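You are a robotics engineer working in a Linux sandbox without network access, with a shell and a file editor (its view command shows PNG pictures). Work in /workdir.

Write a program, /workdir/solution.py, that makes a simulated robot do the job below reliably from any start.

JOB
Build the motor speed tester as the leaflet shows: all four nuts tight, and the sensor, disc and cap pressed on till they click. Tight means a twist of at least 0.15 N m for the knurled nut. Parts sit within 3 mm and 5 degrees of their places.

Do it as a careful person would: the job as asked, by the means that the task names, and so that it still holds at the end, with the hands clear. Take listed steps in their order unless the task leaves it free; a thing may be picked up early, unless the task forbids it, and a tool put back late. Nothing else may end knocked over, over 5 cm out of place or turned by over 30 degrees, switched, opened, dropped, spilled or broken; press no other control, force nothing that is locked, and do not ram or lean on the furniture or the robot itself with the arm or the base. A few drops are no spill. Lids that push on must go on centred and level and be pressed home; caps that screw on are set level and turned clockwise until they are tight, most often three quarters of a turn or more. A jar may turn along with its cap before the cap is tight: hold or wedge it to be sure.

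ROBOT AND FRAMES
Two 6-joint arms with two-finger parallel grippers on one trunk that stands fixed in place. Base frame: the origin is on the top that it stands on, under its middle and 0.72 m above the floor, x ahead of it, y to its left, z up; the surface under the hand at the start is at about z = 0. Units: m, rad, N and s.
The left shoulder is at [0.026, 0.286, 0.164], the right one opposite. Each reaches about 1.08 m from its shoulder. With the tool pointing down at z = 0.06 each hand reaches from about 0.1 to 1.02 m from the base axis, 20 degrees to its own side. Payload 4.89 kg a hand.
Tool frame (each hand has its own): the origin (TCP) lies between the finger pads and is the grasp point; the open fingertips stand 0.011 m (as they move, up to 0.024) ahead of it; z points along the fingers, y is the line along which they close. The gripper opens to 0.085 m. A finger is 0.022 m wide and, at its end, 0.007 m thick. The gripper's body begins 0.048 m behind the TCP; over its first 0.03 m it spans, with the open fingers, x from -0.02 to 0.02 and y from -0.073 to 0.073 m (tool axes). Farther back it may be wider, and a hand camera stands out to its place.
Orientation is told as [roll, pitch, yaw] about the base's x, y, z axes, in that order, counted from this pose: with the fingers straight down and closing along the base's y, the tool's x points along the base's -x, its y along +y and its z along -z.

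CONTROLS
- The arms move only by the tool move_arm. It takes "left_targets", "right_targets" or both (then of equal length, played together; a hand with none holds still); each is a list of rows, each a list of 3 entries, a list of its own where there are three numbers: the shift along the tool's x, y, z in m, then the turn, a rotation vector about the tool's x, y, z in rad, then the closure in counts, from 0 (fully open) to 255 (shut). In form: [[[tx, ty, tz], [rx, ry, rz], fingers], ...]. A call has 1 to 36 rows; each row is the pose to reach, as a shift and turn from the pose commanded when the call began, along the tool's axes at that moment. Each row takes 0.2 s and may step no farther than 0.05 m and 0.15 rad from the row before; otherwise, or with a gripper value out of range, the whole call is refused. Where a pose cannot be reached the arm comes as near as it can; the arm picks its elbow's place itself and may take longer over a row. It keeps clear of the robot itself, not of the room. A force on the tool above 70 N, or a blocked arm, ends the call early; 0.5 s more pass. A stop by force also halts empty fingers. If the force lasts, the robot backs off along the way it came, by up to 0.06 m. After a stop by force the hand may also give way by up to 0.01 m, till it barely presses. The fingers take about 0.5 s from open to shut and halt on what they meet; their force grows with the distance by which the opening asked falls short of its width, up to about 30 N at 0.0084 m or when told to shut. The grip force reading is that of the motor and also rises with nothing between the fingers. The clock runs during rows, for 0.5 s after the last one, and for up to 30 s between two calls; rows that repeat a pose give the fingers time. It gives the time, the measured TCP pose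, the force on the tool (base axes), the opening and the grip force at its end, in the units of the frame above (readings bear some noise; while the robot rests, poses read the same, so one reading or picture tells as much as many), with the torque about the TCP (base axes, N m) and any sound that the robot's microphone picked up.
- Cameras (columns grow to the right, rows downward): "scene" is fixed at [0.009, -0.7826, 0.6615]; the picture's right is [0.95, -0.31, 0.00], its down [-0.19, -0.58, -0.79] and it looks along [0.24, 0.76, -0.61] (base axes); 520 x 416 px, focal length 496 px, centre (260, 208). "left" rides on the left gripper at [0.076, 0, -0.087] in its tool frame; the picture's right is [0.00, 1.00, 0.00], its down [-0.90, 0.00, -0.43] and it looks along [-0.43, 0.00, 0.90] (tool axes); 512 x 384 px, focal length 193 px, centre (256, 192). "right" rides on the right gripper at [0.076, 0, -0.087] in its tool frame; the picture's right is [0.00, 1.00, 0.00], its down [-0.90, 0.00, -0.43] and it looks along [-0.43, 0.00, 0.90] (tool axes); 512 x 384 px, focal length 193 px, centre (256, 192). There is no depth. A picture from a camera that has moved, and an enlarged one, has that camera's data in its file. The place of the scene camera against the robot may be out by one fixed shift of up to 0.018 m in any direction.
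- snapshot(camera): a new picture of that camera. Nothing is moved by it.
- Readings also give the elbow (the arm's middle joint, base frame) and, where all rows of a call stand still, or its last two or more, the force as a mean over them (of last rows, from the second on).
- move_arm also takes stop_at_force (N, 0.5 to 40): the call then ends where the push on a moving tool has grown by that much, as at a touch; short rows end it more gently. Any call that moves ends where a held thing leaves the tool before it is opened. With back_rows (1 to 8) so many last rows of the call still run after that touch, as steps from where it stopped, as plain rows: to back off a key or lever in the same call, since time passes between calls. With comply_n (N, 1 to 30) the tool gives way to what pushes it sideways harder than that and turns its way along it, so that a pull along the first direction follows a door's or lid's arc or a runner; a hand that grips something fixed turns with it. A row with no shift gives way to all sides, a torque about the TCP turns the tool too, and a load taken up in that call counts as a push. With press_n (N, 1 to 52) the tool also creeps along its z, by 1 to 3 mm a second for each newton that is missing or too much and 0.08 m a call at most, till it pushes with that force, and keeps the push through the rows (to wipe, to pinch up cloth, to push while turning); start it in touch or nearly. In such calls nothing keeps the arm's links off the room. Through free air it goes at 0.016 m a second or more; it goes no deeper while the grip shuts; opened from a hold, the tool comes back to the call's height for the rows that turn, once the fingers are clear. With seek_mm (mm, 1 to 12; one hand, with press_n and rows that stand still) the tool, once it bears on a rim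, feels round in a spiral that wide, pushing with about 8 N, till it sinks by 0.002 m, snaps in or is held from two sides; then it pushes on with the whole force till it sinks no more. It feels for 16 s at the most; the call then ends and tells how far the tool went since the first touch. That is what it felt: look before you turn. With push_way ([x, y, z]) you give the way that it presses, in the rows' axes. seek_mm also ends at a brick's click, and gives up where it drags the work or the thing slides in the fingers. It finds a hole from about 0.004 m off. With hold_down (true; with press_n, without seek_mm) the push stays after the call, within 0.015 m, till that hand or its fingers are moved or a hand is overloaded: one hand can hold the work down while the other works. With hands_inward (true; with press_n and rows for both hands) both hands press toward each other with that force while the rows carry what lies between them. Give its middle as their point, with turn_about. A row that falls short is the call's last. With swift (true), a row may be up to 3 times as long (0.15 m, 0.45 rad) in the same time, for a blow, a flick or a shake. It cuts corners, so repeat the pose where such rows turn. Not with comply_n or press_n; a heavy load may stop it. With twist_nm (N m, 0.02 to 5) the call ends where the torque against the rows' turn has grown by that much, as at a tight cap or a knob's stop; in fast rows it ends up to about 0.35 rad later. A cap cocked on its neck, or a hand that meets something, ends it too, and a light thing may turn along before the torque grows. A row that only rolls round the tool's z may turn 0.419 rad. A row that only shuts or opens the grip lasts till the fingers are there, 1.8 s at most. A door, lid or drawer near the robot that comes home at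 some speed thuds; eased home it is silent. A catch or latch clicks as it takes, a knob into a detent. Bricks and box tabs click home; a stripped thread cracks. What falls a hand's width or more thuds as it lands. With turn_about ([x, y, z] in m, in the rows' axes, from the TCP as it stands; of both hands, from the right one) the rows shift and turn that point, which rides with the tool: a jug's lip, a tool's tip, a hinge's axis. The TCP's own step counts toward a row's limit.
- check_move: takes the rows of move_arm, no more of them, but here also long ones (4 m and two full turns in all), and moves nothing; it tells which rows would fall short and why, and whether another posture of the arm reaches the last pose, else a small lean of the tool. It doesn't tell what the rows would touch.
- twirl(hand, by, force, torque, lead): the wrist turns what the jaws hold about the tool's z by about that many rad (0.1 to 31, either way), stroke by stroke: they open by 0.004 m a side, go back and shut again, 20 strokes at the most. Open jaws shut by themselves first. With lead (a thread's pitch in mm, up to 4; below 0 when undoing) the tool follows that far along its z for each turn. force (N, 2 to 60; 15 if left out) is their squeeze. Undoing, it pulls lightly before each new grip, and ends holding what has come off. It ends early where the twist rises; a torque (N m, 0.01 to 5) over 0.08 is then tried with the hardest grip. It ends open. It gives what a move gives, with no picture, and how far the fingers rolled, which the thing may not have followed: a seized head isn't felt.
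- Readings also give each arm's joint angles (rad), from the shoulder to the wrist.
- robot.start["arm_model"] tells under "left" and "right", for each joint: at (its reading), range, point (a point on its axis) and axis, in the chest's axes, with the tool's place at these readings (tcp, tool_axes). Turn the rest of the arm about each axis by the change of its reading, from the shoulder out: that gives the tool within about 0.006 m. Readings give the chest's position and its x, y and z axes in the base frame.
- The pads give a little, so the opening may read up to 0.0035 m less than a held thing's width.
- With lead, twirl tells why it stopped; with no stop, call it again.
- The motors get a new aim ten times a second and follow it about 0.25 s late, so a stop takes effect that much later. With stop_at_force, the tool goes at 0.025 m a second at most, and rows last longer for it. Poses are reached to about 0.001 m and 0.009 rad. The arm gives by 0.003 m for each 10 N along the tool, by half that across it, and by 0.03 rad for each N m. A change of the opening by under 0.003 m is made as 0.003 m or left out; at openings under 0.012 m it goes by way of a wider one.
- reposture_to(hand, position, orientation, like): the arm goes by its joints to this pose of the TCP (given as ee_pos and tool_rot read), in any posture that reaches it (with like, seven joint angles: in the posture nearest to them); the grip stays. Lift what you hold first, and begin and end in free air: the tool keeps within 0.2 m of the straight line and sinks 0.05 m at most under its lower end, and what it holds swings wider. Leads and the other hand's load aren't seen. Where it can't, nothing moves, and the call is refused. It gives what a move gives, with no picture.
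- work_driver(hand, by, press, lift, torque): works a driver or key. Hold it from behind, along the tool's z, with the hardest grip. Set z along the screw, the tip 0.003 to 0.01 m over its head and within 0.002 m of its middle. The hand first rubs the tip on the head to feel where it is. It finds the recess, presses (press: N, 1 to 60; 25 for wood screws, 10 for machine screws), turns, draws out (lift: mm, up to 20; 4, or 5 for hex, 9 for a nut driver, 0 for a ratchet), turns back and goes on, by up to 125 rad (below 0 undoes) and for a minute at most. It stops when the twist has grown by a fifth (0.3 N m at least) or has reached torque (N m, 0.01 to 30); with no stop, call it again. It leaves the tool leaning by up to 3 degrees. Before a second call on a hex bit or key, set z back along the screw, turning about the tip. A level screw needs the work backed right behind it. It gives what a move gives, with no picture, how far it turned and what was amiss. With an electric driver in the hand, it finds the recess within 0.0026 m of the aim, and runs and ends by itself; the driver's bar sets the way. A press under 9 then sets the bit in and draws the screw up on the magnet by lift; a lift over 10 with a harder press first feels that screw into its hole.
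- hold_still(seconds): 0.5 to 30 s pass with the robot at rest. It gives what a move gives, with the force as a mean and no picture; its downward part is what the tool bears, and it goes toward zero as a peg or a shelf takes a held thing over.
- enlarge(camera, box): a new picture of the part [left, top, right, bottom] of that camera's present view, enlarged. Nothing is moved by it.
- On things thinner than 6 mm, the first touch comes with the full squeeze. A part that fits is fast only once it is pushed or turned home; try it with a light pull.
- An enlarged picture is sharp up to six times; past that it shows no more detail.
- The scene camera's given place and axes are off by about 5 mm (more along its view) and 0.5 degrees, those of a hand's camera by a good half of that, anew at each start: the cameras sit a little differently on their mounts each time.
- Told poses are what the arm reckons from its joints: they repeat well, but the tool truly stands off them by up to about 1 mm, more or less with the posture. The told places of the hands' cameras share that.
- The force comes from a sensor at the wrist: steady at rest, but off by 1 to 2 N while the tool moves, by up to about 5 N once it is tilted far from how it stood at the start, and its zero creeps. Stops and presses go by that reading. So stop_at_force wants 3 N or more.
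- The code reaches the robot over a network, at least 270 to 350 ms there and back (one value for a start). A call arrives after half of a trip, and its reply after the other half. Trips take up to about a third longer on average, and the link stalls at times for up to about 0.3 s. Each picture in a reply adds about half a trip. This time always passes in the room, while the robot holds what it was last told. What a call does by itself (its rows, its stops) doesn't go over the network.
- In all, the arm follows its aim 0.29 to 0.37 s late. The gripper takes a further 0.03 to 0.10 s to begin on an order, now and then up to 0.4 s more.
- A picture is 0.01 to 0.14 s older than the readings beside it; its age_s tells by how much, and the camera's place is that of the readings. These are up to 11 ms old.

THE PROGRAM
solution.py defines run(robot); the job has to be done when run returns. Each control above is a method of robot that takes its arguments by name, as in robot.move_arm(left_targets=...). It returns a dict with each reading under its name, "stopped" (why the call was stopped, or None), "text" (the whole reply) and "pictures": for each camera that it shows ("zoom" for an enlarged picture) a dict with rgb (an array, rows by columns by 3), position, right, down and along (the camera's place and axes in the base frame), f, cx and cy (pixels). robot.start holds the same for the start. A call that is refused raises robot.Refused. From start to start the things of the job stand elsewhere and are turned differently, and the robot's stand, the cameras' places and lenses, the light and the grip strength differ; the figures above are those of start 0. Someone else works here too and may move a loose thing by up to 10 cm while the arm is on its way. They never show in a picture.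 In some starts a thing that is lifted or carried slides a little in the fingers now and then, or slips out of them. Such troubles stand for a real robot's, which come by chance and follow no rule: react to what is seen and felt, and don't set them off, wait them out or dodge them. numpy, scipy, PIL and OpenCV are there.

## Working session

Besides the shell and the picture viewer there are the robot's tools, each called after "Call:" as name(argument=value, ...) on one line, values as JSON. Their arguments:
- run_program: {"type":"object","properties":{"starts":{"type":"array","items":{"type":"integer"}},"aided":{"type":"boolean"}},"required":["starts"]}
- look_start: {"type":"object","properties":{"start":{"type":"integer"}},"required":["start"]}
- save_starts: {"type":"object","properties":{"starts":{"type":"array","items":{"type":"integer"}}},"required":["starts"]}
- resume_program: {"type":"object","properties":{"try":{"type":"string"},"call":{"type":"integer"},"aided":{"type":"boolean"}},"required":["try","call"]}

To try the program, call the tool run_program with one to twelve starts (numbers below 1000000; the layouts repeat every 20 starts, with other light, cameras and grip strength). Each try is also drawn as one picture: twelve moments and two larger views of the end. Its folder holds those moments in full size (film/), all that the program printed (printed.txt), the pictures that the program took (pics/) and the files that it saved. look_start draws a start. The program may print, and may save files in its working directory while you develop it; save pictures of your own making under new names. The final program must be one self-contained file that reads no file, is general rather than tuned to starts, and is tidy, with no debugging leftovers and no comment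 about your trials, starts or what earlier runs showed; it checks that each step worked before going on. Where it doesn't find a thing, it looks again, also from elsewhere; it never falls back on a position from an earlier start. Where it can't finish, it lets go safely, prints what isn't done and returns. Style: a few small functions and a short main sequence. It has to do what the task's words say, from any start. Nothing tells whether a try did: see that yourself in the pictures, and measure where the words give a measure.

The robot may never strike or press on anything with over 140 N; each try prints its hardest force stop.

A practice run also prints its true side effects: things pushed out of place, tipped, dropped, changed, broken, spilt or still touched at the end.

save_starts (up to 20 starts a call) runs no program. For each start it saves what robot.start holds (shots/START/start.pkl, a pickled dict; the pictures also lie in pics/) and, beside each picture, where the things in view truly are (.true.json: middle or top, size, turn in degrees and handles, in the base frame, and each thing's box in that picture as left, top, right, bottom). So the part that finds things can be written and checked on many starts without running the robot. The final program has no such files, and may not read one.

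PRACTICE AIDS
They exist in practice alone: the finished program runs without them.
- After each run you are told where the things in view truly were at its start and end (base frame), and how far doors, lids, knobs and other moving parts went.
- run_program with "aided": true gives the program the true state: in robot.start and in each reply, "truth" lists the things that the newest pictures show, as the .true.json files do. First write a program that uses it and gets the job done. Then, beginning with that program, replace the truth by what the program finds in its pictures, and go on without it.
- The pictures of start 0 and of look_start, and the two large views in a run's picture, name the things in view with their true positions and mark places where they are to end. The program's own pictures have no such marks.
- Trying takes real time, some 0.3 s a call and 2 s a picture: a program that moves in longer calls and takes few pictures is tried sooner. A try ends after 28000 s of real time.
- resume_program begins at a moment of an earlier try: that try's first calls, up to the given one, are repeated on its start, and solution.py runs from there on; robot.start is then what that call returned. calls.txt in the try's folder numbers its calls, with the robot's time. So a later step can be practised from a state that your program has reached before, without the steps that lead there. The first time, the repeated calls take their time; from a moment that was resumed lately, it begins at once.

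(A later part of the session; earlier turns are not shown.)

Call:
run_program(starts=[41,45,46,48,50,51,52,53,54,55,56,57], aided=true)

```text
start 41: the program ran to its end; ended at 64 s after 42 calls; force stops 0; side effects: ts base is still touched; picture: runs/013_start41/film.png
truly, at the start (base frame, m): steel base middle [0.265, 0.457, 0.06], turned -16.0 degrees; square post middle [0.383, 0.703, 0.053], turned -121.0 degrees; square post middle [0.42, 0.68, 0.053], turned -121.0 degrees; square post middle [0.36, 0.665, 0.053], turned -121.0 degrees; square post middle [0.397, 0.642, 0.053], turned -121.0 degrees; top plate middle [0.474, 0.412, 0.019], turned 87.0 degrees; test motor middle [0.315, 0.205, 0.059], turned -12.0 degrees; speed sensor middle [0.261, 0.275, 0.01], turned 178.0 degrees; striped disc middle [0.349, 0.309, 0.009], turned -91.0 degrees; shaft cap middle [0.387, 0.209, 0.01], turned -166.0 degrees; knurled nut middle [0.19, 0.669, 0.007], turned -8.0 degrees; knurled nut middle [0.215, 0.766, 0.007], turned 110.0 degrees; knurled nut middle [0.218, 0.602, 0.007], turned 34.0 degrees; knurled nut middle [0.309, 0.564, 0.007], turned -15.0 degrees; relay middle [0.367, 0.084, 0.013], turned -90.0 degrees; fuse middle [0.455, 0.092, 0.016], turned -90.0 degrees
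truly, at the end (base frame, m): steel base middle [0.248, 0.443, 0.06], turned -31.0 degrees; square post middle [0.383, 0.703, 0.053], turned -121.0 degrees; square post middle [0.42, 0.68, 0.053], turned -121.0 degrees; square post middle [0.36, 0.665, 0.053], turned -121.0 degrees; square post middle [0.397, 0.642, 0.053], turned -121.0 degrees; top plate middle [0.474, 0.412, 0.019], turned 87.0 degrees; speed sensor middle [0.261, 0.275, 0.01], turned 178.0 degrees; striped disc middle [0.349, 0.309, 0.009], turned -91.0 degrees; shaft cap middle [0.387, 0.209, 0.01], turned -166.0 degrees; knurled nut middle [0.19, 0.669, 0.007], turned -8.0 degrees; knurled nut middle [0.215, 0.766, 0.007], turned 110.0 degrees; knurled nut middle [0.218, 0.602, 0.007], turned 34.0 degrees; knurled nut middle [0.309, 0.564, 0.007], turned -15.0 degrees; orange banana plug middle [0.279, 0.905, 0.006], turned -90.0 degrees; orange banana plug middle [0.279, 0.935, 0.006], turned -90.0 degrees; peg board middle [0.39, 0.673, 0.013], turned -121.0 degrees
0001], [0.0, 1.0, 0.0002], [-0.0001, -0.0002, 1.0]]
stops so far: 1
stopped in row 6 (left hand): the arm was blocked (upper arm on something outside); the commanded pose is now the measured one
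knurled nut the arm did not get there: stopped in row 3 (left hand): the arm was blocked; the commanded pose is now the measured one time: 58.2
left_ee_pos: [0.2504, 0.6509, 0.2907]
left_tool_rot: [-0.009, -0.003, 0.883]
left_force: [0.4, 0.3, 0.0]
left_wrist_torque: [-0.04, 0.04, 0.0]
left_opening: 0.0852
left_grip_force: 0.1
left_joint angles: [-1.356, -0.559, 0.0, 2.108, 1.548, 1.56, -0.473]
left_elbow: [0.019, 0.1979, 0.5241]
right_ee_pos: [0.1323, -0.8344, 0.3497]
right_tool_rot: [0.002, 0.002, -1.391]
right_force: [0.4, 0.0, -0.2]
right_wrist_torque: [0.0, 0.08, -0.02]
right_opening: 0.0852
right_grip_force: 0.1
right_joint angles: [-1.723, -0.22, 0.0, 1.756, 1.534, 1.571, -0.332]
right_elbow: [0.0811, -0.329, 0.5791]
left joints allow a turn about the tool's z of: [2.443, -3.491]
the left upper arm leant on something, up to 49 N
chest position: [-0.0001, -0.0, 0.164]
chest axes: [[1.0, 0.0, 0.0001], [0.0, 1.0, 0.0003], [-0.0001, -0.0003, 1.0]]
hardest press of base, trunk or arm so far: 36 N
stops so far: 2
stopped in row 3 (left hand): the arm was blocked; the commanded pose is now the measured one
knurled nut the arm did not get there: stopped in row 8 (left hand): the arm was blocked (upper arm on something outside); the commanded pose is now the measured one time: 63.9
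left_ee_pos: [0.2734, 0.786, 0.2894]
left_tool_rot: [-0.011, -0.003, 1.044]
left_force: [0.1, -0.2, 0.3]
left_wrist_torque: [0.02, 0.0, 0.0]
left_opening: 0.0852
left_grip_force: 0.1
left_joint angles: [-1.372, -0.208, 0.0, 1.902, 1.693, 1.56, -0.326]
left_elbow: [0.049, 0.3319, 0.5799]
right_ee_pos: [0.1324, -0.8343, 0.3497]
right_tool_rot: [0.002, 0.002, -1.393]
right_force: [-0.4, 0.0, 0.0]
right_wrist_torque: [0.0, -0.03, -0.04]
right_opening: 0.0852
right_grip_force: 0.0
right_joint angles: [-1.723, -0.22, 0.0, 1.758, 1.534, 1.571, -0.33]
right_elbow: [0.0811, -0.329, 0.5791]
left joints allow a turn about the tool's z of: [2.618, -3.316]
the left upper arm leant on something, up to 29 N
chest position: [-0.0001, -0.0, 0.164]
chest axes: [[1.0, 0.0, 0.0], [0.0, 1.0, 0.0001], [0.0, -0.0001, 1.0]]
hardest press of base, trunk or arm so far: 36 N
stops so far: 3
stopped in row 8 (left hand): the arm was blocked (upper arm on something outside); the commanded pose is now the measured one

start 45: the program ran to its end; ended at 70 s after 47 calls; force stops 0; side effects: none; picture: runs/013_start45/film.png
truly, at the start (base frame, m): steel base middle [0.331, 0.467, 0.06], turned -96.0 degrees; square post middle [0.373, 0.762, 0.053], turned -108.0 degrees; square post middle [0.415, 0.748, 0.053], turned -108.0 degrees; square post middle [0.36, 0.72, 0.053], turned -108.0 degrees; square post middle [0.402, 0.706, 0.053], turned -108.0 degrees; top plate middle [0.461, 0.528, 0.019], turned 90.0 degrees; test motor middle [0.477, 0.275, 0.059], turned -148.0 degrees; speed sensor middle [0.172, 0.385, 0.01], turned 153.0 degrees; striped disc middle [0.368, 0.253, 0.009], turned 84.0 degrees; shaft cap middle [0.19, 0.316, 0.01], turned -67.0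 degrees; knurled nut middle [0.173, 0.584, 0.007], turned -107.0 degrees; knurled nut middle [0.451, 0.648, 0.007], turned -157.0 degrees; knurled nut middle [0.297, 0.632, 0.007], turned 56.0 degrees; knurled nut middle [0.245, 0.601, 0.007], turned 38.0 degrees; control board leaflet middle [0.626, -0.09, 0.133], turned -90.0 degrees; fuse middle [0.491, 0.092, 0.016], turned -90.0 degrees
truly, at the end (base frame, m): steel base middle [0.331, 0.467, 0.06], turned -96.0 degrees; square post middle [0.373, 0.762, 0.053], turned -108.0 degrees; square post middle [0.415, 0.748, 0.053], turned -108.0 degrees; square post middle [0.36, 0.72, 0.053], turned -108.0 degrees; square post middle [0.402, 0.706, 0.053], turned -108.0 degrees; top plate middle [0.461, 0.528, 0.019], turned 90.0 degrees; test motor middle [0.477, 0.275, 0.059], turned -148.0 degrees; speed sensor middle [0.172, 0.385, 0.01], turned 153.0 degrees; striped disc middle [0.368, 0.253, 0.009], turned 84.0 degrees; shaft cap middle [0.19, 0.316, 0.01], turned -67.0 degrees; knurled nut middle [0.173, 0.584, 0.007], turned -107.0 degrees; knurled nut middle [0.451, 0.648, 0.007], turned -157.0 degrees; knurled nut middle [0.297, 0.632, 0.007], turned 56.0 degrees; knurled nut middle [0.245, 0.601, 0.007], turned 38.0 degrees; peg board middle [0.387, 0.734, 0.013], turned -108.0 degrees; orange patch lead middle [0.396, 0.92, 0.002]
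mat 0.48500000000000154

start 46: the program ran to its end; ended at 67 s after 47 calls; force stops 0; side effects: none; picture: runs/013_start46/film.png
truly, at the start (base frame, m): steel base middle [0.296, 0.517, 0.06], turned -84.0 degrees; square post middle [0.38, 0.755, 0.053], turned -97.0 degrees; square post middle [0.423, 0.749, 0.053], turned -97.0 degrees; square post middle [0.374, 0.712, 0.053], turned -97.0 degrees; square post middle [0.418, 0.706, 0.053], turned -97.0 degrees; top plate middle [0.142, 0.728, 0.008], turned 102.0 degrees; test motor middle [0.379, 0.325, 0.059], turned 82.0 degrees; speed sensor middle [0.168, 0.311, 0.01], turned 68.0 degrees; striped disc middle [0.27, 0.312, 0.009], turned -89.0 degrees; shaft cap middle [0.199, 0.415, 0.01], turned 96.0 degrees; knurled nut middle [0.311, 0.847, 0.007], turned -35.0 degrees; knurled nut middle [0.369, 0.837, 0.007], turned -90.0 degrees; knurled nut middle [0.421, 0.642, 0.007], turned -138.0 degrees; knurled nut middle [0.321, 0.708, 0.007], turned 135.0 degrees; control board leaflet middle [0.576, -0.04, 0.133], turned -90.0 degrees; fuse middle [0.441, 0.142, 0.016], turned -90.0 degrees
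truly, at the end (base frame, m): steel base middle [0.296, 0.517, 0.06], turned -84.0 degrees; square post middle [0.38, 0.755, 0.053], turned -97.0 degrees; square post middle [0.423, 0.749, 0.053], turned -97.0 degrees; square post middle [0.374, 0.712, 0.053], turned -97.0 degrees; square post middle [0.418, 0.706, 0.053], turned -97.0 degrees; top plate middle [0.142, 0.728, 0.008], turned 102.0 degrees; test motor middle [0.379, 0.325, 0.059], turned 82.0 degrees; speed sensor middle [0.168, 0.311, 0.01], turned 68.0 degrees; striped disc middle [0.27, 0.312, 0.009], turned -89.0 degrees; shaft cap middle [0.199, 0.415, 0.01], turned 96.0 degrees; knurled nut middle [0.311, 0.847, 0.007], turned -35.0 degrees; knurled nut middle [0.369, 0.837, 0.007], turned -90.0 degrees; knurled nut middle [0.421, 0.642, 0.007], turned -138.0 degrees; knurled nut middle [0.321, 0.708, 0.007], turned 135.0 degrees; orange patch lead middle [0.346, 0.97, 0.002]; orange banana plug middle [0.229, 0.955, 0.006], turned -90.0 degrees
mat 0.5600000000000016

start 48: the program ran to its end; ended at 71 s after 48 calls; force stops 0; side effects: none; picture: runs/013_start48/film.png
truly, at the start (base frame, m): steel base middle [0.376, -0.126, 0.06], turned -88.0 degrees; square post middle [0.308, 0.11, 0.053], turned -83.0 degrees; square post middle [0.351, 0.115, 0.053], turned -83.0 degrees; square post middle [0.313, 0.066, 0.053], turned -83.0 degrees; square post middle [0.356, 0.071, 0.053], turned -83.0 degrees; top plate middle [0.194, -0.105, 0.008], turned 57.0 degrees; test motor middle [0.402, -0.321, 0.059], turned -174.0 degrees; speed sensor middle [0.487, -0.218, 0.01], turned -172.0 degrees; striped disc middle [0.221, -0.338, 0.009], turned 44.0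 degrees; shaft cap middle [0.381, -0.388, 0.01], turned -141.0 degrees; knurled nut middle [0.414, 0.14, 0.007], turned -161.0 degrees; knurled nut middle [0.49, 0.146, 0.007], turned -82.0 degrees; knurled nut middle [0.321, 0.018, 0.007], turned -94.0 degrees; knurled nut middle [0.171, 0.038, 0.007], turned -109.0 degrees; speed tester leaflet middle [0.626, -0.086, 0.133], turned -89.0 degrees; plate rest middle [0.47, -0.1, 0.006], turned -90.0 degrees
truly, at the end (base frame, m): steel base middle [0.376, -0.126, 0.06], turned -88.0 degrees; square post middle [0.308, 0.11, 0.053], turned -83.0 degrees; square post middle [0.351, 0.115, 0.053], turned -83.0 degrees; square post middle [0.313, 0.066, 0.053], turned -83.0 degrees; square post middle [0.356, 0.071, 0.053], turned -83.0 degrees; top plate middle [0.194, -0.105, 0.008], turned 57.0 degrees; test motor middle [0.402, -0.321, 0.059], turned -174.0 degrees; speed sensor middle [0.487, -0.218, 0.01], turned -172.0 degrees; striped disc middle [0.221, -0.338, 0.009], turned 44.0 degrees; shaft cap middle [0.381, -0.388, 0.01], turned -141.0 degrees; knurled nut middle [0.414, 0.14, 0.007], turned -161.0 degrees; knurled nut middle [0.49, 0.146, 0.007], turned -82.0 degrees; knurled nut middle [0.321, 0.018, 0.007], turned -94.0 degrees; knurled nut middle [0.171, 0.038, 0.007], turned -109.0 degrees; orange patch lead middle [0.396, 0.32, 0.002]; peg board middle [0.332, 0.09, 0.013], turned -83.0 degrees
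mat -0.09499999999999897

start 50: the program ran to its end; ended at 70 s after 48 calls; force stops 0; side effects: ts base is still touched; picture: runs/013_start50/film.png
truly, at the start (base frame, m): steel base middle [0.316, 0.502, 0.06], turned 51.0 degrees; square post middle [0.352, 0.698, 0.053], turned -100.0 degrees; square post middle [0.395, 0.69, 0.053], turned -100.0 degrees; square post middle [0.344, 0.655, 0.053], turned -100.0 degrees; square post middle [0.387, 0.647, 0.053], turned -100.0 degrees; top plate middle [0.471, 0.444, 0.02], turned -91.0 degrees; test motor middle [0.234, 0.337, 0.059], turned 102.0 degrees; speed sensor middle [0.33, 0.205, 0.01], turned 88.0 degrees; striped disc middle [0.436, 0.257, 0.009], turned -15.0 degrees; knurled nut middle [0.22, 0.709, 0.007], turned -135.0 degrees; knurled nut middle [0.493, 0.673, 0.007], turned -6.0 degrees; knurled nut middle [0.227, 0.817, 0.007], turned 132.0 degrees; knurled nut middle [0.17, 0.515, 0.007], turned 180.0 degrees; fuse middle [0.491, 0.092, 0.016], turned -90.0 degrees; fuse middle [0.455, 0.092, 0.016], turned -90.0 degrees; fuse block middle [0.473, 0.092, 0.005], turned -90.0 degrees
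truly, at the end (base frame, m): steel base middle [0.317, 0.503, 0.06], turned 51.0 degrees; square post middle [0.352, 0.698, 0.053], turned -100.0 degrees; square post middle [0.395, 0.69, 0.053], turned -100.0 degrees; square post middle [0.344, 0.655, 0.053], turned -100.0 degrees; square post middle [0.387, 0.647, 0.053], turned -100.0 degrees; top plate middle [0.471, 0.444, 0.02], turned -91.0 degrees; test motor middle [0.233, 0.332, 0.059], turned 108.0 degrees; striped disc middle [0.436, 0.257, 0.009], turned -15.0 degrees; knurled nut middle [0.22, 0.709, 0.007], turned -135.0 degrees; knurled nut middle [0.493, 0.673, 0.007], turned -6.0 degrees; knurled nut middle [0.227, 0.817, 0.007], turned 132.0 degrees; knurled nut middle [0.17, 0.515, 0.007], turned 180.0 degrees; orange banana plug middle [0.279, 0.905, 0.006], turned -90.0 degrees; orange banana plug middle [0.279, 0.935, 0.006], turned -90.0 degrees; green banana plug middle [0.279, 0.969, 0.006], turned -90.0 degrees; peg board middle [0.37, 0.673, 0.013], turned -100.0 degrees
mat 0.5000000000000016
knurled nut the arm did not get there: stopped in row 4 (left hand): the arm was blocked (upper arm on something outside); the commanded pose is now the measured one time: 70.2
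left_ee_pos: [0.2444, 0.8015, 0.291]
left_tool_rot: [0.0, 0.002, 1.115]
left_force: [0.0, -0.7, -0.7]
left_wrist_torque: [0.11, -0.01, 0.01]
left_opening: 0.0851
left_grip_force: 0.1
left_joint angles: [-1.442, -0.204, 0.0, 1.897, 1.689, 1.571, -0.326]
left_elbow: [0.056, 0.333, 0.5799]
right_ee_pos: [0.1299, -0.8337, 0.3499]
right_tool_rot: [0.001, 0.003, -1.401]
right_force: [-0.4, -0.4, 0.7]
right_wrist_torque: [0.05, -0.06, 0.01]
right_opening: 0.0851
right_grip_force: 0.1
right_joint angles: [-1.728, -0.222, 0.0, 1.758, 1.532, 1.571, -0.328]
right_elbow: [0.0818, -0.329, 0.579]
left joints allow a turn about the tool's z of: [2.618, -3.316]
the left upper arm leant on something, up to 86 N
chest position: [0.0, 0.0001, 0.1641]
chest axes: [[1.0, 0.0, 0.0002], [0.0, 1.0, 0.0004], [-0.0002, -0.0004, 1.0]]
hardest press of base, trunk or arm so far: 83 N
stops so far: 1
stopped in row 4 (left hand): the arm was blocked (upper arm on something outside); the commanded pose is now the measured one

start 51: the program ran to its end; ended at 67 s after 45 calls; force stops 0; side effects: none; picture: runs/013_start51/film.png
truly, at the start (base frame, m): steel base middle [0.19, -0.117, 0.06], turned -2.0 degrees; square post middle [0.413, 0.107, 0.053], turned -90.0 degrees; square post middle [0.457, 0.107, 0.053], turned -90.0 degrees; square post middle [0.413, 0.063, 0.053], turned -90.0 degrees; square post middle [0.457, 0.063, 0.053], turned -90.0 degrees; top plate middle [0.411, -0.071, 0.015], turned 81.0 degrees; test motor middle [0.477, -0.27, 0.059], turned 11.0 degrees; speed sensor middle [0.367, -0.287, 0.01], turned 68.0 degrees; striped disc middle [0.266, -0.27, 0.009], turned -10.0 degrees; shaft cap middle [0.564, -0.368, 0.01], turned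 -116.0 degrees; knurled nut middle [0.175, 0.206, 0.007], turned -109.0 degrees; knurled nut middle [0.292, -0.014, 0.007], turned -35.0 degrees; knurled nut middle [0.312, 0.177, 0.007], turned -31.0 degrees; knurled nut middle [0.225, 0.014, 0.007], turned 149.0 degrees; fuse middle [0.491, -0.508, 0.016], turned -90.0 degrees; fuse middle [0.455, -0.508, 0.016], turned -90.0 degrees
truly, at the end (base frame, m): steel base middle [0.19, -0.117, 0.06], turned -2.0 degrees; square post middle [0.413, 0.107, 0.053], turned -90.0 degrees; square post middle [0.457, 0.107, 0.053], turned -90.0 degrees; square post middle [0.413, 0.063, 0.053], turned -90.0 degrees; square post middle [0.457, 0.063, 0.053], turned -90.0 degrees; top plate middle [0.411, -0.071, 0.015], turned 81.0 degrees; test motor middle [0.477, -0.27, 0.059], turned 11.0 degrees; speed sensor middle [0.367, -0.287, 0.01], turned 68.0 degrees; striped disc middle [0.266, -0.27, 0.009], turned -10.0 degrees; shaft cap middle [0.564, -0.368, 0.01], turned -116.0 degrees; knurled nut middle [0.175, 0.206, 0.007], turned -109.0 degrees; knurled nut middle [0.292, -0.014, 0.007], turned -35.0 degrees; knurled nut middle [0.312, 0.177, 0.007], turned -31.0 degrees; knurled nut middle [0.225, 0.014, 0.007], turned 149.0 degrees; orange banana plug middle [0.279, 0.305, 0.006], turned -90.0 degrees; orange banana plug middle [0.279, 0.335, 0.006], turned -90.0 degrees
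mat -0.08999999999999897
knurled nut the arm did not get there: None time: 66.3
left_ee_pos: [0.1328, 0.8344, 0.3512]
left_tool_rot: [0.0, 0.002, 1.4]
left_force: [0.3, 0.3, -0.2]
left_wrist_torque: [-0.05, 0.04, 0.0]
left_opening: 0.0852
left_grip_force: 0.2
left_joint angles: [-1.721, -0.22, 0.0, 1.752, 1.532, 1.571, -0.321]
left_elbow: [0.0811, 0.33, 0.5789]
right_ee_pos: [0.2561, 0.2357, 0.2898]
right_tool_rot: [0.0, 0.002, 1.277]
right_force: [0.4, 0.2, 0.2]
right_wrist_torque: [-0.03, 0.05, 0.0]
right_opening: 0.0852
right_grip_force: 0.1
right_joint angles: [1.084, 0.436, 0.0, 1.176, 1.611, 1.571, -0.195]
right_elbow: [0.1378, -0.258, 0.549]
right hand out of reach, approached as far as the arm can: row 4 (row 4: the arm would meet the other arm; short by 0.038 m and 0.052 rad)
right joints allow a turn about the tool's z of: [3.142, -2.793]
chest position: [-0.0, 0.0001, 0.164]
chest axes: [[1.0, 0.0, 0.0], [0.0, 1.0, 0.0], [0.0, 0.0, 1.0]]

start 52: the program ran to its end; ended at 69 s after 50 calls; force stops 0; side effects: none; picture: runs/013_start52/film.png
truly, at the start (base frame, m): steel base middle [0.365, 0.519, 0.06], turned -85.0 degrees; square post middle [0.398, 0.733, 0.053], turned -64.0 degrees; square post middle [0.438, 0.753, 0.053], turned -64.0 degrees; square post middle [0.418, 0.694, 0.053], turned -64.0 degrees; square post middle [0.457, 0.713, 0.053], turned -64.0 degrees; top plate middle [0.468, 0.485, 0.02], turned -90.0 degrees; test motor middle [0.236, 0.357, 0.059], turned 161.0 degrees; speed sensor middle [0.326, 0.333, 0.01], turned 128.0 degrees; striped disc middle [0.075, 0.293, 0.009], turned 87.0 degrees; shaft cap middle [0.389, 0.297, 0.01], turned 149.0 degrees; knurled nut middle [0.25, 0.56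, 0.007], turned -100.0 degrees; knurled nut middle [0.226, 0.459, 0.007], turned 27.0 degrees; knurled nut middle [0.312, 0.688, 0.007], turned 119.0 degrees; knurled nut middle [0.197, 0.592, 0.007], turned -129.0 degrees; relay middle [0.367, 0.084, 0.013], turned -90.0 degrees; fuse middle [0.455, 0.092, 0.016], turned -90.0 degrees
truly, at the end (base frame, m): steel base middle [0.365, 0.519, 0.06], turned -85.0 degrees; square post middle [0.398, 0.733, 0.053], turned -64.0 degrees; square post middle [0.438, 0.753, 0.053], turned -64.0 degrees; square post middle [0.418, 0.694, 0.053], turned -64.0 degrees; square post middle [0.457, 0.713, 0.053], turned -64.0 degrees; top plate middle [0.468, 0.485, 0.02], turned -90.0 degrees; test motor middle [0.279, 0.411, 0.02], turned 151.0 degrees; speed sensor middle [0.326, 0.333, 0.01], turned 128.0 degrees; striped disc middle [0.075, 0.293, 0.009], turned 87.0 degrees; shaft cap middle [0.389, 0.297, 0.01], turned 149.0 degrees; knurled nut middle [0.25, 0.56, 0.007], turned -100.0 degrees; knurled nut middle [0.226, 0.459, 0.007], turned 27.0 degrees; knurled nut middle [0.312, 0.688, 0.007], turned 119.0 degrees; knurled nut middle [0.197, 0.592, 0.007], turned -129.0 degrees; peg board middle [0.428, 0.723, 0.013], turned -64.0 degrees; orange patch lead middle [0.396, 0.92, 0.002]
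mat 0.5250000000000016

start 53: the program ran to its end; ended at 64 s after 47 calls; force stops 0; side effects: none; picture: runs/013_start53/film.png
truly, at the start (base frame, m): steel base middle [0.328, -0.114, 0.06], turned -108.0 degrees; square post middle [0.428, 0.092, 0.053], turned -82.0 degrees; square post middle [0.471, 0.099, 0.053], turned -82.0 degrees; square post middle [0.434, 0.049, 0.053], turned -82.0 degrees; square post middle [0.478, 0.055, 0.053], turned -82.0 degrees; top plate middle [0.458, -0.113, 0.02], turned -94.0 degrees; test motor middle [0.478, -0.255, 0.059], turned -2.0 degrees; speed sensor middle [0.538, -0.374, 0.01], turned -138.0 degrees; striped disc middle [0.337, -0.336, 0.009], turned 129.0 degrees; shaft cap middle [0.457, -0.394, 0.01], turned -158.0 degrees; knurled nut middle [0.398, 0.177, 0.007], turned 7.0 degrees; knurled nut middle [0.301, 0.061, 0.007], turned -118.0 degrees; knurled nut middle [0.291, 0.115, 0.007], turned 25.0 degrees; knurled nut middle [0.341, 0.176, 0.007], turned 11.0 degrees; fuse middle [0.491, -0.508, 0.016], turned -90.0 degrees; fuse middle [0.455, -0.508, 0.016], turned -90.0 degrees
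truly, at the end (base frame, m): steel base middle [0.328, -0.114, 0.06], turned -108.0 degrees; square post middle [0.428, 0.092, 0.053], turned -82.0 degrees; square post middle [0.471, 0.099, 0.053], turned -82.0 degrees; square post middle [0.434, 0.049, 0.053], turned -82.0 degrees; square post middle [0.478, 0.055, 0.053], turned -82.0 degrees; top plate middle [0.458, -0.113, 0.02], turned -94.0 degrees; test motor middle [0.478, -0.255, 0.059], turned -2.0 degrees; speed sensor middle [0.538, -0.374, 0.01], turned -138.0 degrees; striped disc middle [0.337, -0.336, 0.009], turned 129.0 degrees; shaft cap middle [0.457, -0.394, 0.01], turned -158.0 degrees; knurled nut middle [0.398, 0.177, 0.007], turned 7.0 degrees; knurled nut middle [0.301, 0.061, 0.007], turned -118.0 degrees; knurled nut middle [0.291, 0.115, 0.007], turned 25.0 degrees; knurled nut middle [0.341, 0.176, 0.007], turned 11.0 degrees; orange patch lead middle [0.396, 0.32, 0.002]; peg board middle [0.453, 0.074, 0.013], turned -82.0 degrees
mat -0.06999999999999895

start 54: the program ran to its end; ended at 69 s after 47 calls; force stops 0; side effects: none; picture: runs/013_start54/film.png
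truly, at the start (base frame, m): steel base middle [0.353, 0.487, 0.06], turned 87.0 degrees; square post middle [0.394, 0.741, 0.053], turned -109.0 degrees; square post middle [0.435, 0.727, 0.053], turned -109.0 degrees; square post middle [0.379, 0.7, 0.053], turned -109.0 degrees; square post middle [0.421, 0.685, 0.053], turned -109.0 degrees; top plate middle [0.465, 0.516, 0.02], turned -87.0 degrees; test motor middle [0.31, 0.202, 0.059], turned 175.0 degrees; speed sensor middle [0.13, 0.311, 0.01], turned -84.0 degrees; striped disc middle [0.284, 0.302, 0.009], turned -98.0 degrees; shaft cap middle [0.377, 0.237, 0.01], turned -87.0 degrees; knurled nut middle [0.243, 0.487, 0.007], turned 48.0 degrees; knurled nut middle [0.327, 0.732, 0.007], turned 62.0 degrees; knurled nut middle [0.568, 0.807, 0.007], turned 62.0 degrees; knurled nut middle [0.211, 0.555, 0.007], turned 33.0 degrees; relay middle [0.367, 0.084, 0.013], turned -90.0 degrees; orange banana plug middle [0.279, 0.935, 0.006], turned -90.0 degrees
truly, at the end (base frame, m): steel base middle [0.353, 0.487, 0.06], turned 87.0 degrees; square post middle [0.394, 0.741, 0.053], turned -109.0 degrees; square post middle [0.435, 0.727, 0.053], turned -109.0 degrees; square post middle [0.421, 0.685, 0.053], turned -109.0 degrees; top plate middle [0.465, 0.516, 0.02], turned -87.0 degrees; test motor middle [0.31, 0.202, 0.059], turned 175.0 degrees; speed sensor middle [0.13, 0.311, 0.01], turned -84.0 degrees; striped disc middle [0.284, 0.302, 0.009], turned -98.0 degrees; shaft cap middle [0.377, 0.237, 0.01], turned -87.0 degrees; knurled nut middle [0.243, 0.487, 0.007], turned 48.0 degrees; knurled nut middle [0.568, 0.807, 0.007], turned 62.0 degrees; knurled nut middle [0.211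, 0.555, 0.007], turned 33.0 degrees; orange patch lead middle [0.396, 0.92, 0.002]; peg board middle [0.407, 0.713, 0.013], turned -109.0 degrees; green patch lead middle [0.371, 0.984, 0.003]; speed tester leaflet middle [0.622, 0.488, 0.133], turned -91.0 degrees
mat 0.5050000000000016

start 55: the program ran to its end; ended at 68 s after 48 calls; force stops 0; side effects: none; picture: runs/013_start55/film.png
truly, at the start (base frame, m): steel base middle [0.338, -0.129, 0.06], turned -67.0 degrees; square post middle [0.363, 0.068, 0.053], turned -95.0 degrees; square post middle [0.406, 0.064, 0.053], turned -95.0 degrees; square post middle [0.359, 0.024, 0.053], turned -95.0 degrees; square post middle [0.403, 0.02, 0.053], turned -95.0 degrees; top plate middle [0.475, -0.114, 0.02], turned -91.0 degrees; test motor middle [0.136, -0.203, 0.059], turned 158.0 degrees; speed sensor middle [0.439, -0.368, 0.01], turned -64.0 degrees; striped disc middle [0.3, -0.313, 0.009], turned -105.0 degrees; shaft cap middle [0.198, -0.435, 0.01], turned -68.0 degrees; knurled nut middle [0.357, 0.187, 0.007], turned 177.0 degrees; knurled nut middle [0.177, -0.086, 0.007], turned 92.0 degrees; knurled nut middle [0.206, 0.101, 0.007], turned 120.0 degrees; knurled nut middle [0.229, -0.086, 0.007], turned 101.0 degrees; control board leaflet middle [0.626, -0.69, 0.133], turned -90.0 degrees; fuse middle [0.491, -0.508, 0.016], turned -90.0 degrees
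truly, at the end (base frame, m): steel base middle [0.338, -0.129, 0.06], turned -67.0 degrees; square post middle [0.363, 0.068, 0.053], turned -95.0 degrees; square post middle [0.406, 0.064, 0.053], turned -95.0 degrees; square post middle [0.359, 0.024, 0.053], turned -95.0 degrees; square post middle [0.403, 0.02, 0.053], turned -95.0 degrees; top plate middle [0.475, -0.114, 0.02], turned -91.0 degrees; test motor middle [0.136, -0.203, 0.059], turned 158.0 degrees; speed sensor middle [0.439, -0.368, 0.01], turned -64.0 degrees; striped disc middle [0.3, -0.313, 0.009], turned -105.0 degrees; shaft cap middle [0.198, -0.435, 0.01], turned -68.0 degrees; knurled nut middle [0.357, 0.187, 0.007], turned 177.0 degrees; knurled nut middle [0.177, -0.086, 0.007], turned 92.0 degrees; knurled nut middle [0.206, 0.101, 0.007], turned 120.0 degrees; knurled nut middle [0.229, -0.086, 0.007], turned 101.0 degrees; orange patch lead middle [0.396, 0.32, 0.002]; orange banana plug middle [0.279, 0.305, 0.006], turned -90.0 degrees
mat -0.124999999999999

start 56: the program ran to its end; ended at 72 s after 48 calls; force stops 0; side effects: none; picture: runs/013_start56/film.png
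truly, at the start (base frame, m): steel base middle [0.228, -0.086, 0.06], turned 72.0 degrees; square post middle [0.303, 0.117, 0.053], turned -102.0 degrees; square post middle [0.346, 0.107, 0.053], turned -102.0 degrees; square post middle [0.294, 0.074, 0.053], turned -102.0 degrees; square post middle [0.337, 0.064, 0.053], turned -102.0 degrees; top plate middle [0.365, -0.1, 0.02], turned -86.0 degrees; test motor middle [0.374, -0.403, 0.059], turned 120.0 degrees; speed sensor middle [0.529, -0.33, 0.01], turned -68.0 degrees; striped disc middle [0.274, -0.286, 0.009], turned -167.0 degrees; shaft cap middle [0.157, -0.243, 0.01], turned -32.0 degrees; knurled nut middle [0.104, -0.022, 0.007], turned -65.0 degrees; knurled nut middle [0.334, 0.196, 0.007], turned 72.0 degrees; knurled nut middle [0.085, -0.103, 0.007], turned 72.0 degrees; knurled nut middle [0.144, 0.076, 0.007], turned -140.0 degrees; control board leaflet middle [0.526, -0.69, 0.133], turned -90.0 degrees; fuse middle [0.391, -0.508, 0.016], turned -90.0 degrees
truly, at the end (base frame, m): steel base middle [0.228, -0.086, 0.06], turned 72.0 degrees; square post middle [0.303, 0.117, 0.053], turned -102.0 degrees; square post middle [0.346, 0.107, 0.053], turned -102.0 degrees; square post middle [0.294, 0.074, 0.053], turned -102.0 degrees; square post middle [0.337, 0.064, 0.053], turned -102.0 degrees; top plate middle [0.365, -0.1, 0.02], turned -86.0 degrees; test motor middle [0.374, -0.403, 0.059], turned 120.0 degrees; speed sensor middle [0.529, -0.33, 0.01], turned -68.0 degrees; striped disc middle [0.274, -0.286, 0.009], turned -167.0 degrees; shaft cap middle [0.157, -0.243, 0.01], turned -32.0 degrees; knurled nut middle [0.104, -0.022, 0.007], turned -65.0 degrees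; knurled nut middle [0.334, 0.196, 0.007], turned 72.0 degrees; knurled nut middle [0.144, 0.076, 0.007], turned -140.0 degrees; orange patch lead middle [0.296, 0.32, 0.002]; peg board middle [0.32, 0.09, 0.013], turned -102.0 degrees; green patch lead middle [0.271, 0.384, 0.003]
mat -0.08499999999999897

start 57: the program ran to its end; ended at 71 s after 47 calls; force stops 0; side effects: none; picture: runs/013_start57/film.png
truly, at the start (base frame, m): steel base middle [0.313, -0.152, 0.06], turned 174.0 degrees; square post middle [0.389, 0.042, 0.053], turned -82.0 degrees; square post middle [0.432, 0.049, 0.053], turned -82.0 degrees; square post middle [0.395, -0.001, 0.053], turned -82.0 degrees; square post middle [0.439, 0.005, 0.053], turned -82.0 degrees; top plate middle [0.188, 0.037, 0.008], turned -87.0 degrees; test motor middle [0.406, -0.284, 0.059], turned 95.0 degrees; speed sensor middle [0.412, -0.36, 0.01], turned 132.0 degrees; striped disc middle [0.246, -0.342, 0.009], turned 142.0 degrees; shaft cap middle [0.477, -0.337, 0.01], turned -167.0 degrees; knurled nut middle [0.216, 0.144, 0.007], turned -176.0 degrees; knurled nut middle [0.156, -0.123, 0.007], turned -9.0 degrees; knurled nut middle [0.188, 0.03, 0.007], turned -106.0 degrees; knurled nut middle [0.318, -0.052, 0.007], turned 27.0 degrees; speed tester leaflet middle [0.622, -0.135, 0.133], turned -88.0 degrees; fuse middle [0.491, -0.508, 0.016], turned -90.0 degrees
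truly, at the end (base frame, m): steel base middle [0.313, -0.152, 0.06], turned 174.0 degrees; square post middle [0.389, 0.042, 0.053], turned -82.0 degrees; square post middle [0.432, 0.049, 0.053], turned -82.0 degrees; square post middle [0.395, -0.001, 0.053], turned -82.0 degrees; square post middle [0.439, 0.005, 0.053], turned -82.0 degrees; top plate middle [0.188, 0.037, 0.008], turned -87.0 degrees; test motor middle [0.406, -0.284, 0.059], turned 95.0 degrees; speed sensor middle [0.412, -0.36, 0.01], turned 132.0 degrees; striped disc middle [0.246, -0.342, 0.009], turned 142.0 degrees; shaft cap middle [0.477, -0.337, 0.01], turned -167.0 degrees; knurled nut middle [0.216, 0.144, 0.007], turned -176.0 degrees; knurled nut middle [0.156, -0.123, 0.007], turned -9.0 degrees; knurled nut middle [0.188, 0.03, 0.007], turned -106.0 degrees; knurled nut middle [0.318, -0.052, 0.007], turned 27.0 degrees; orange banana plug middle [0.279, 0.305, 0.006], turned -90.0 degrees; orange banana plug middle [0.279, 0.335, 0.006], turned -90.0 degrees
mat -0.09499999999999897
```

```bash
cd /workdir
cat > dat.py <<'E'
import pickle,glob,numpy as np
def load(s):
    f=sorted(glob.glob(f'runs/01[13]_start{s}/data.pkl'))[-1]; return pickle.load(open(f,'rb'))
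E
python3 - <<'E'
from dat import *; import cv2,pickle
for s in range(40):
    d=pickle.load(open(f'shots/{s}/start.pkl','rb'))
    if s%20 in(1,5,6,10,12,14,19): print(s,d['left_ee_pos'],round(-np.degrees(d['left_joint angles'][0])),end=' | ')
rows=[]
for name in ['test motor','speed sensor','striped disc','shaft cap']:
    ims=[]
    for s in (40,43,49):
        D=load(s)
        z=[z for t,p,z in D['looks'] if t['name']==name][0]
        ims.append(cv2.resize(z['rgb'][:,:,::-1],(512,384)))
    rows.append(np.hstack(ims))
cv2.imwrite('pics/g.png',np.vstack(rows))
E
```

```text
1 [0.3945, 0.5213, 0.2873] 39 | 5 [0.2078, 0.9116, 0.3231] 88 | 6 [0.2069, 0.9221, 0.3767] 89 | 10 [0.2593, 0.3978, 0.2723] 36 | 12 [0.3098, 0.4678, 0.402] 43 | 14 [0.2064, 0.9247, 0.2759] 89 | 19 [0.4474, 0.467, 0.3024] 27 | 21 [0.4621, 0.6277, 0.2619] 45 | 25 [0.2062, 0.9295, 0.3201] 89 | 26 [0.2066, 0.9238, 0.304] 89 | 30 [0.3856, 0.5079, 0.2516] 39 | 32 [0.4869, 0.5151, 0.3734] 30 | 34 [0.2077, 0.9204, 0.2934] 88 | 39 [0.4512, 0.5015, 0.3897] 31 | 
```

View /workdir/pics/g.png

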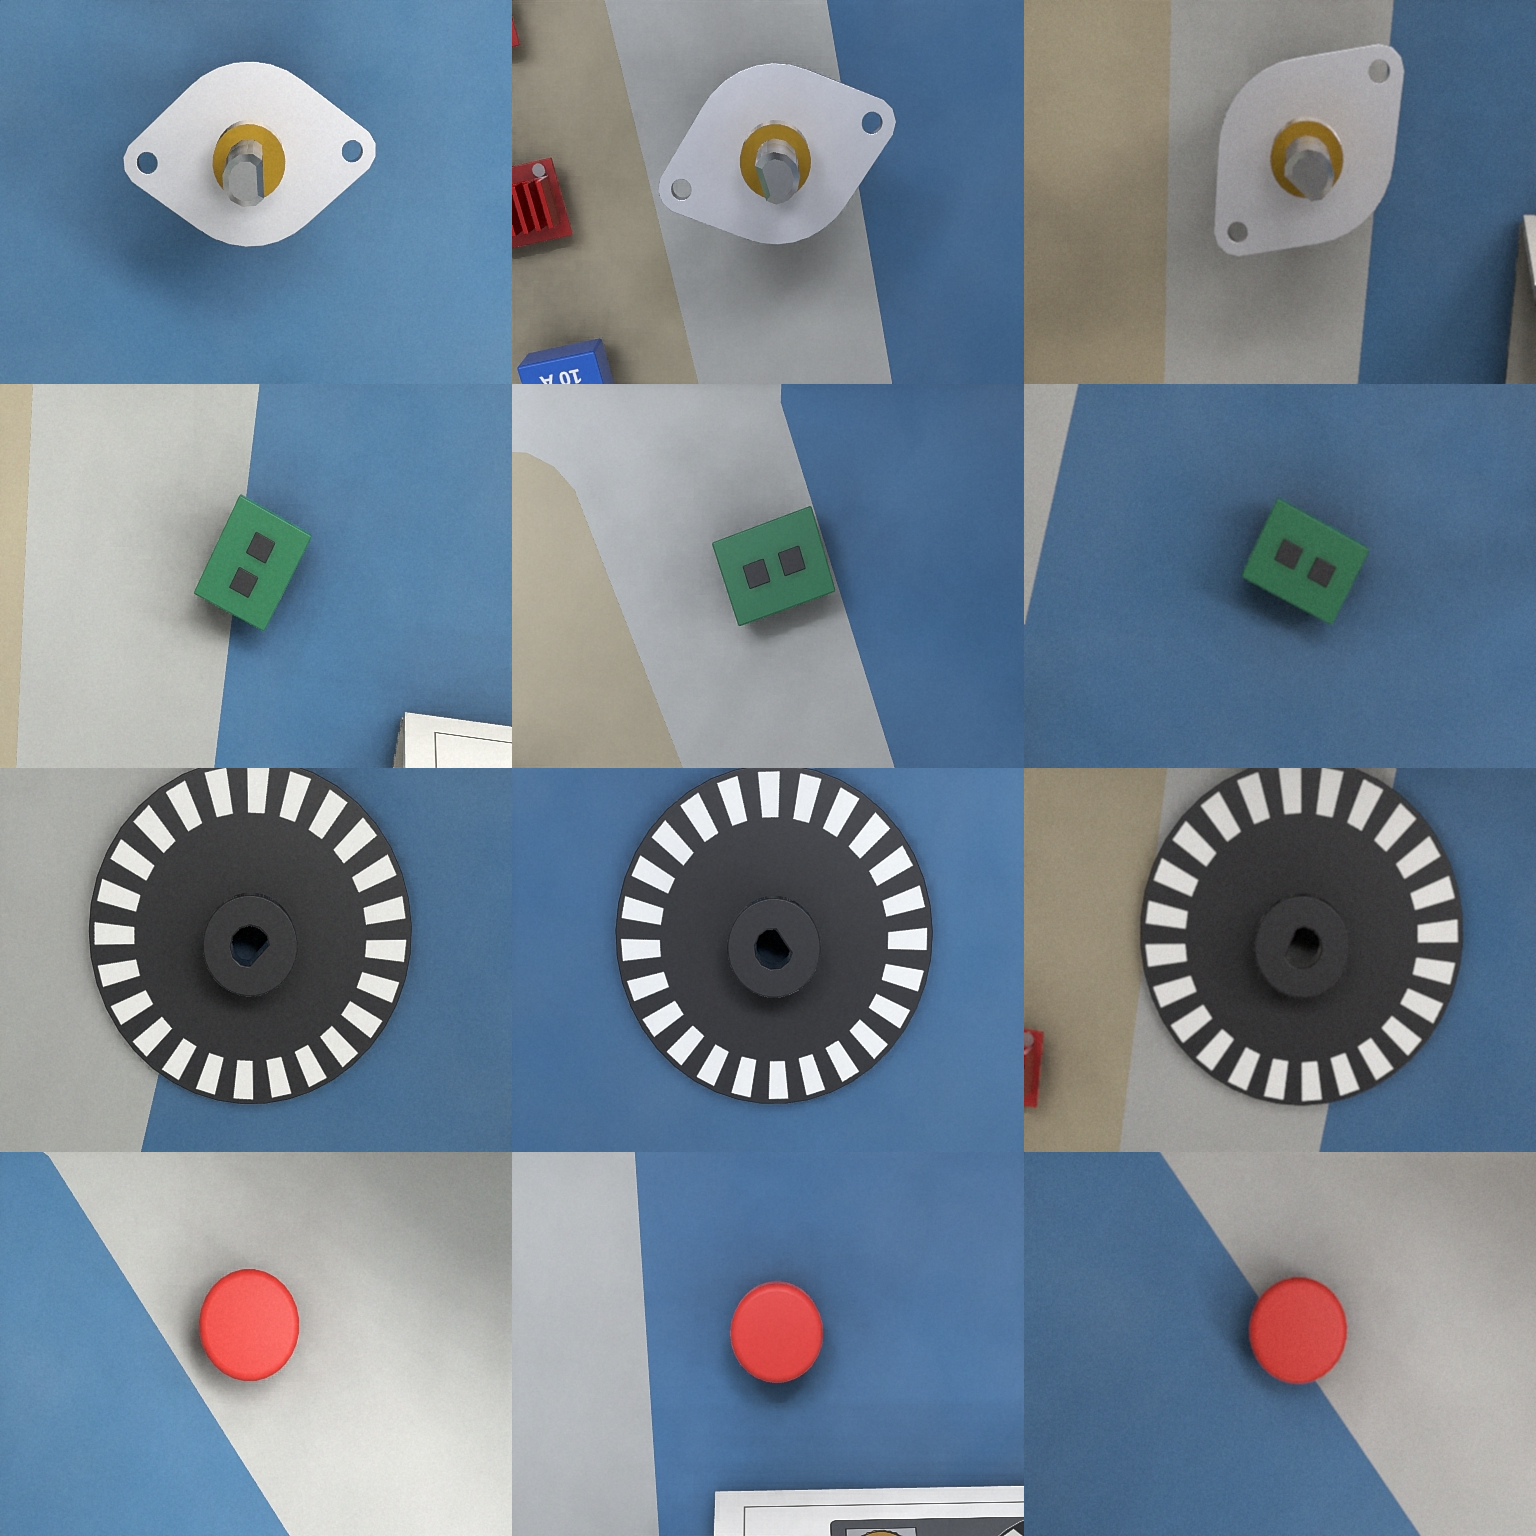

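```bash
cd /workdir; python3 - <<'E'
from dat import *; import cv2
rows=[]
for name in ['steel base','top plate','square post','knurled nut']:
    ims=[]
    for s in (51,45,49):
        D=load(s)
        z=[z for t,p,z in D['looks'] if t['name']==name][0]
        im=np.zeros((384,512,3),np.uint8); q=z['rgb'][:384,:512,::-1]; im[:q.shape[0],:q.shape[1]]=q
        ims.append(im)
    rows.append(np.hstack(ims))
cv2.imwrite('pics/g.png',np.vstack(rows))
E
```

```text
(no output)
```

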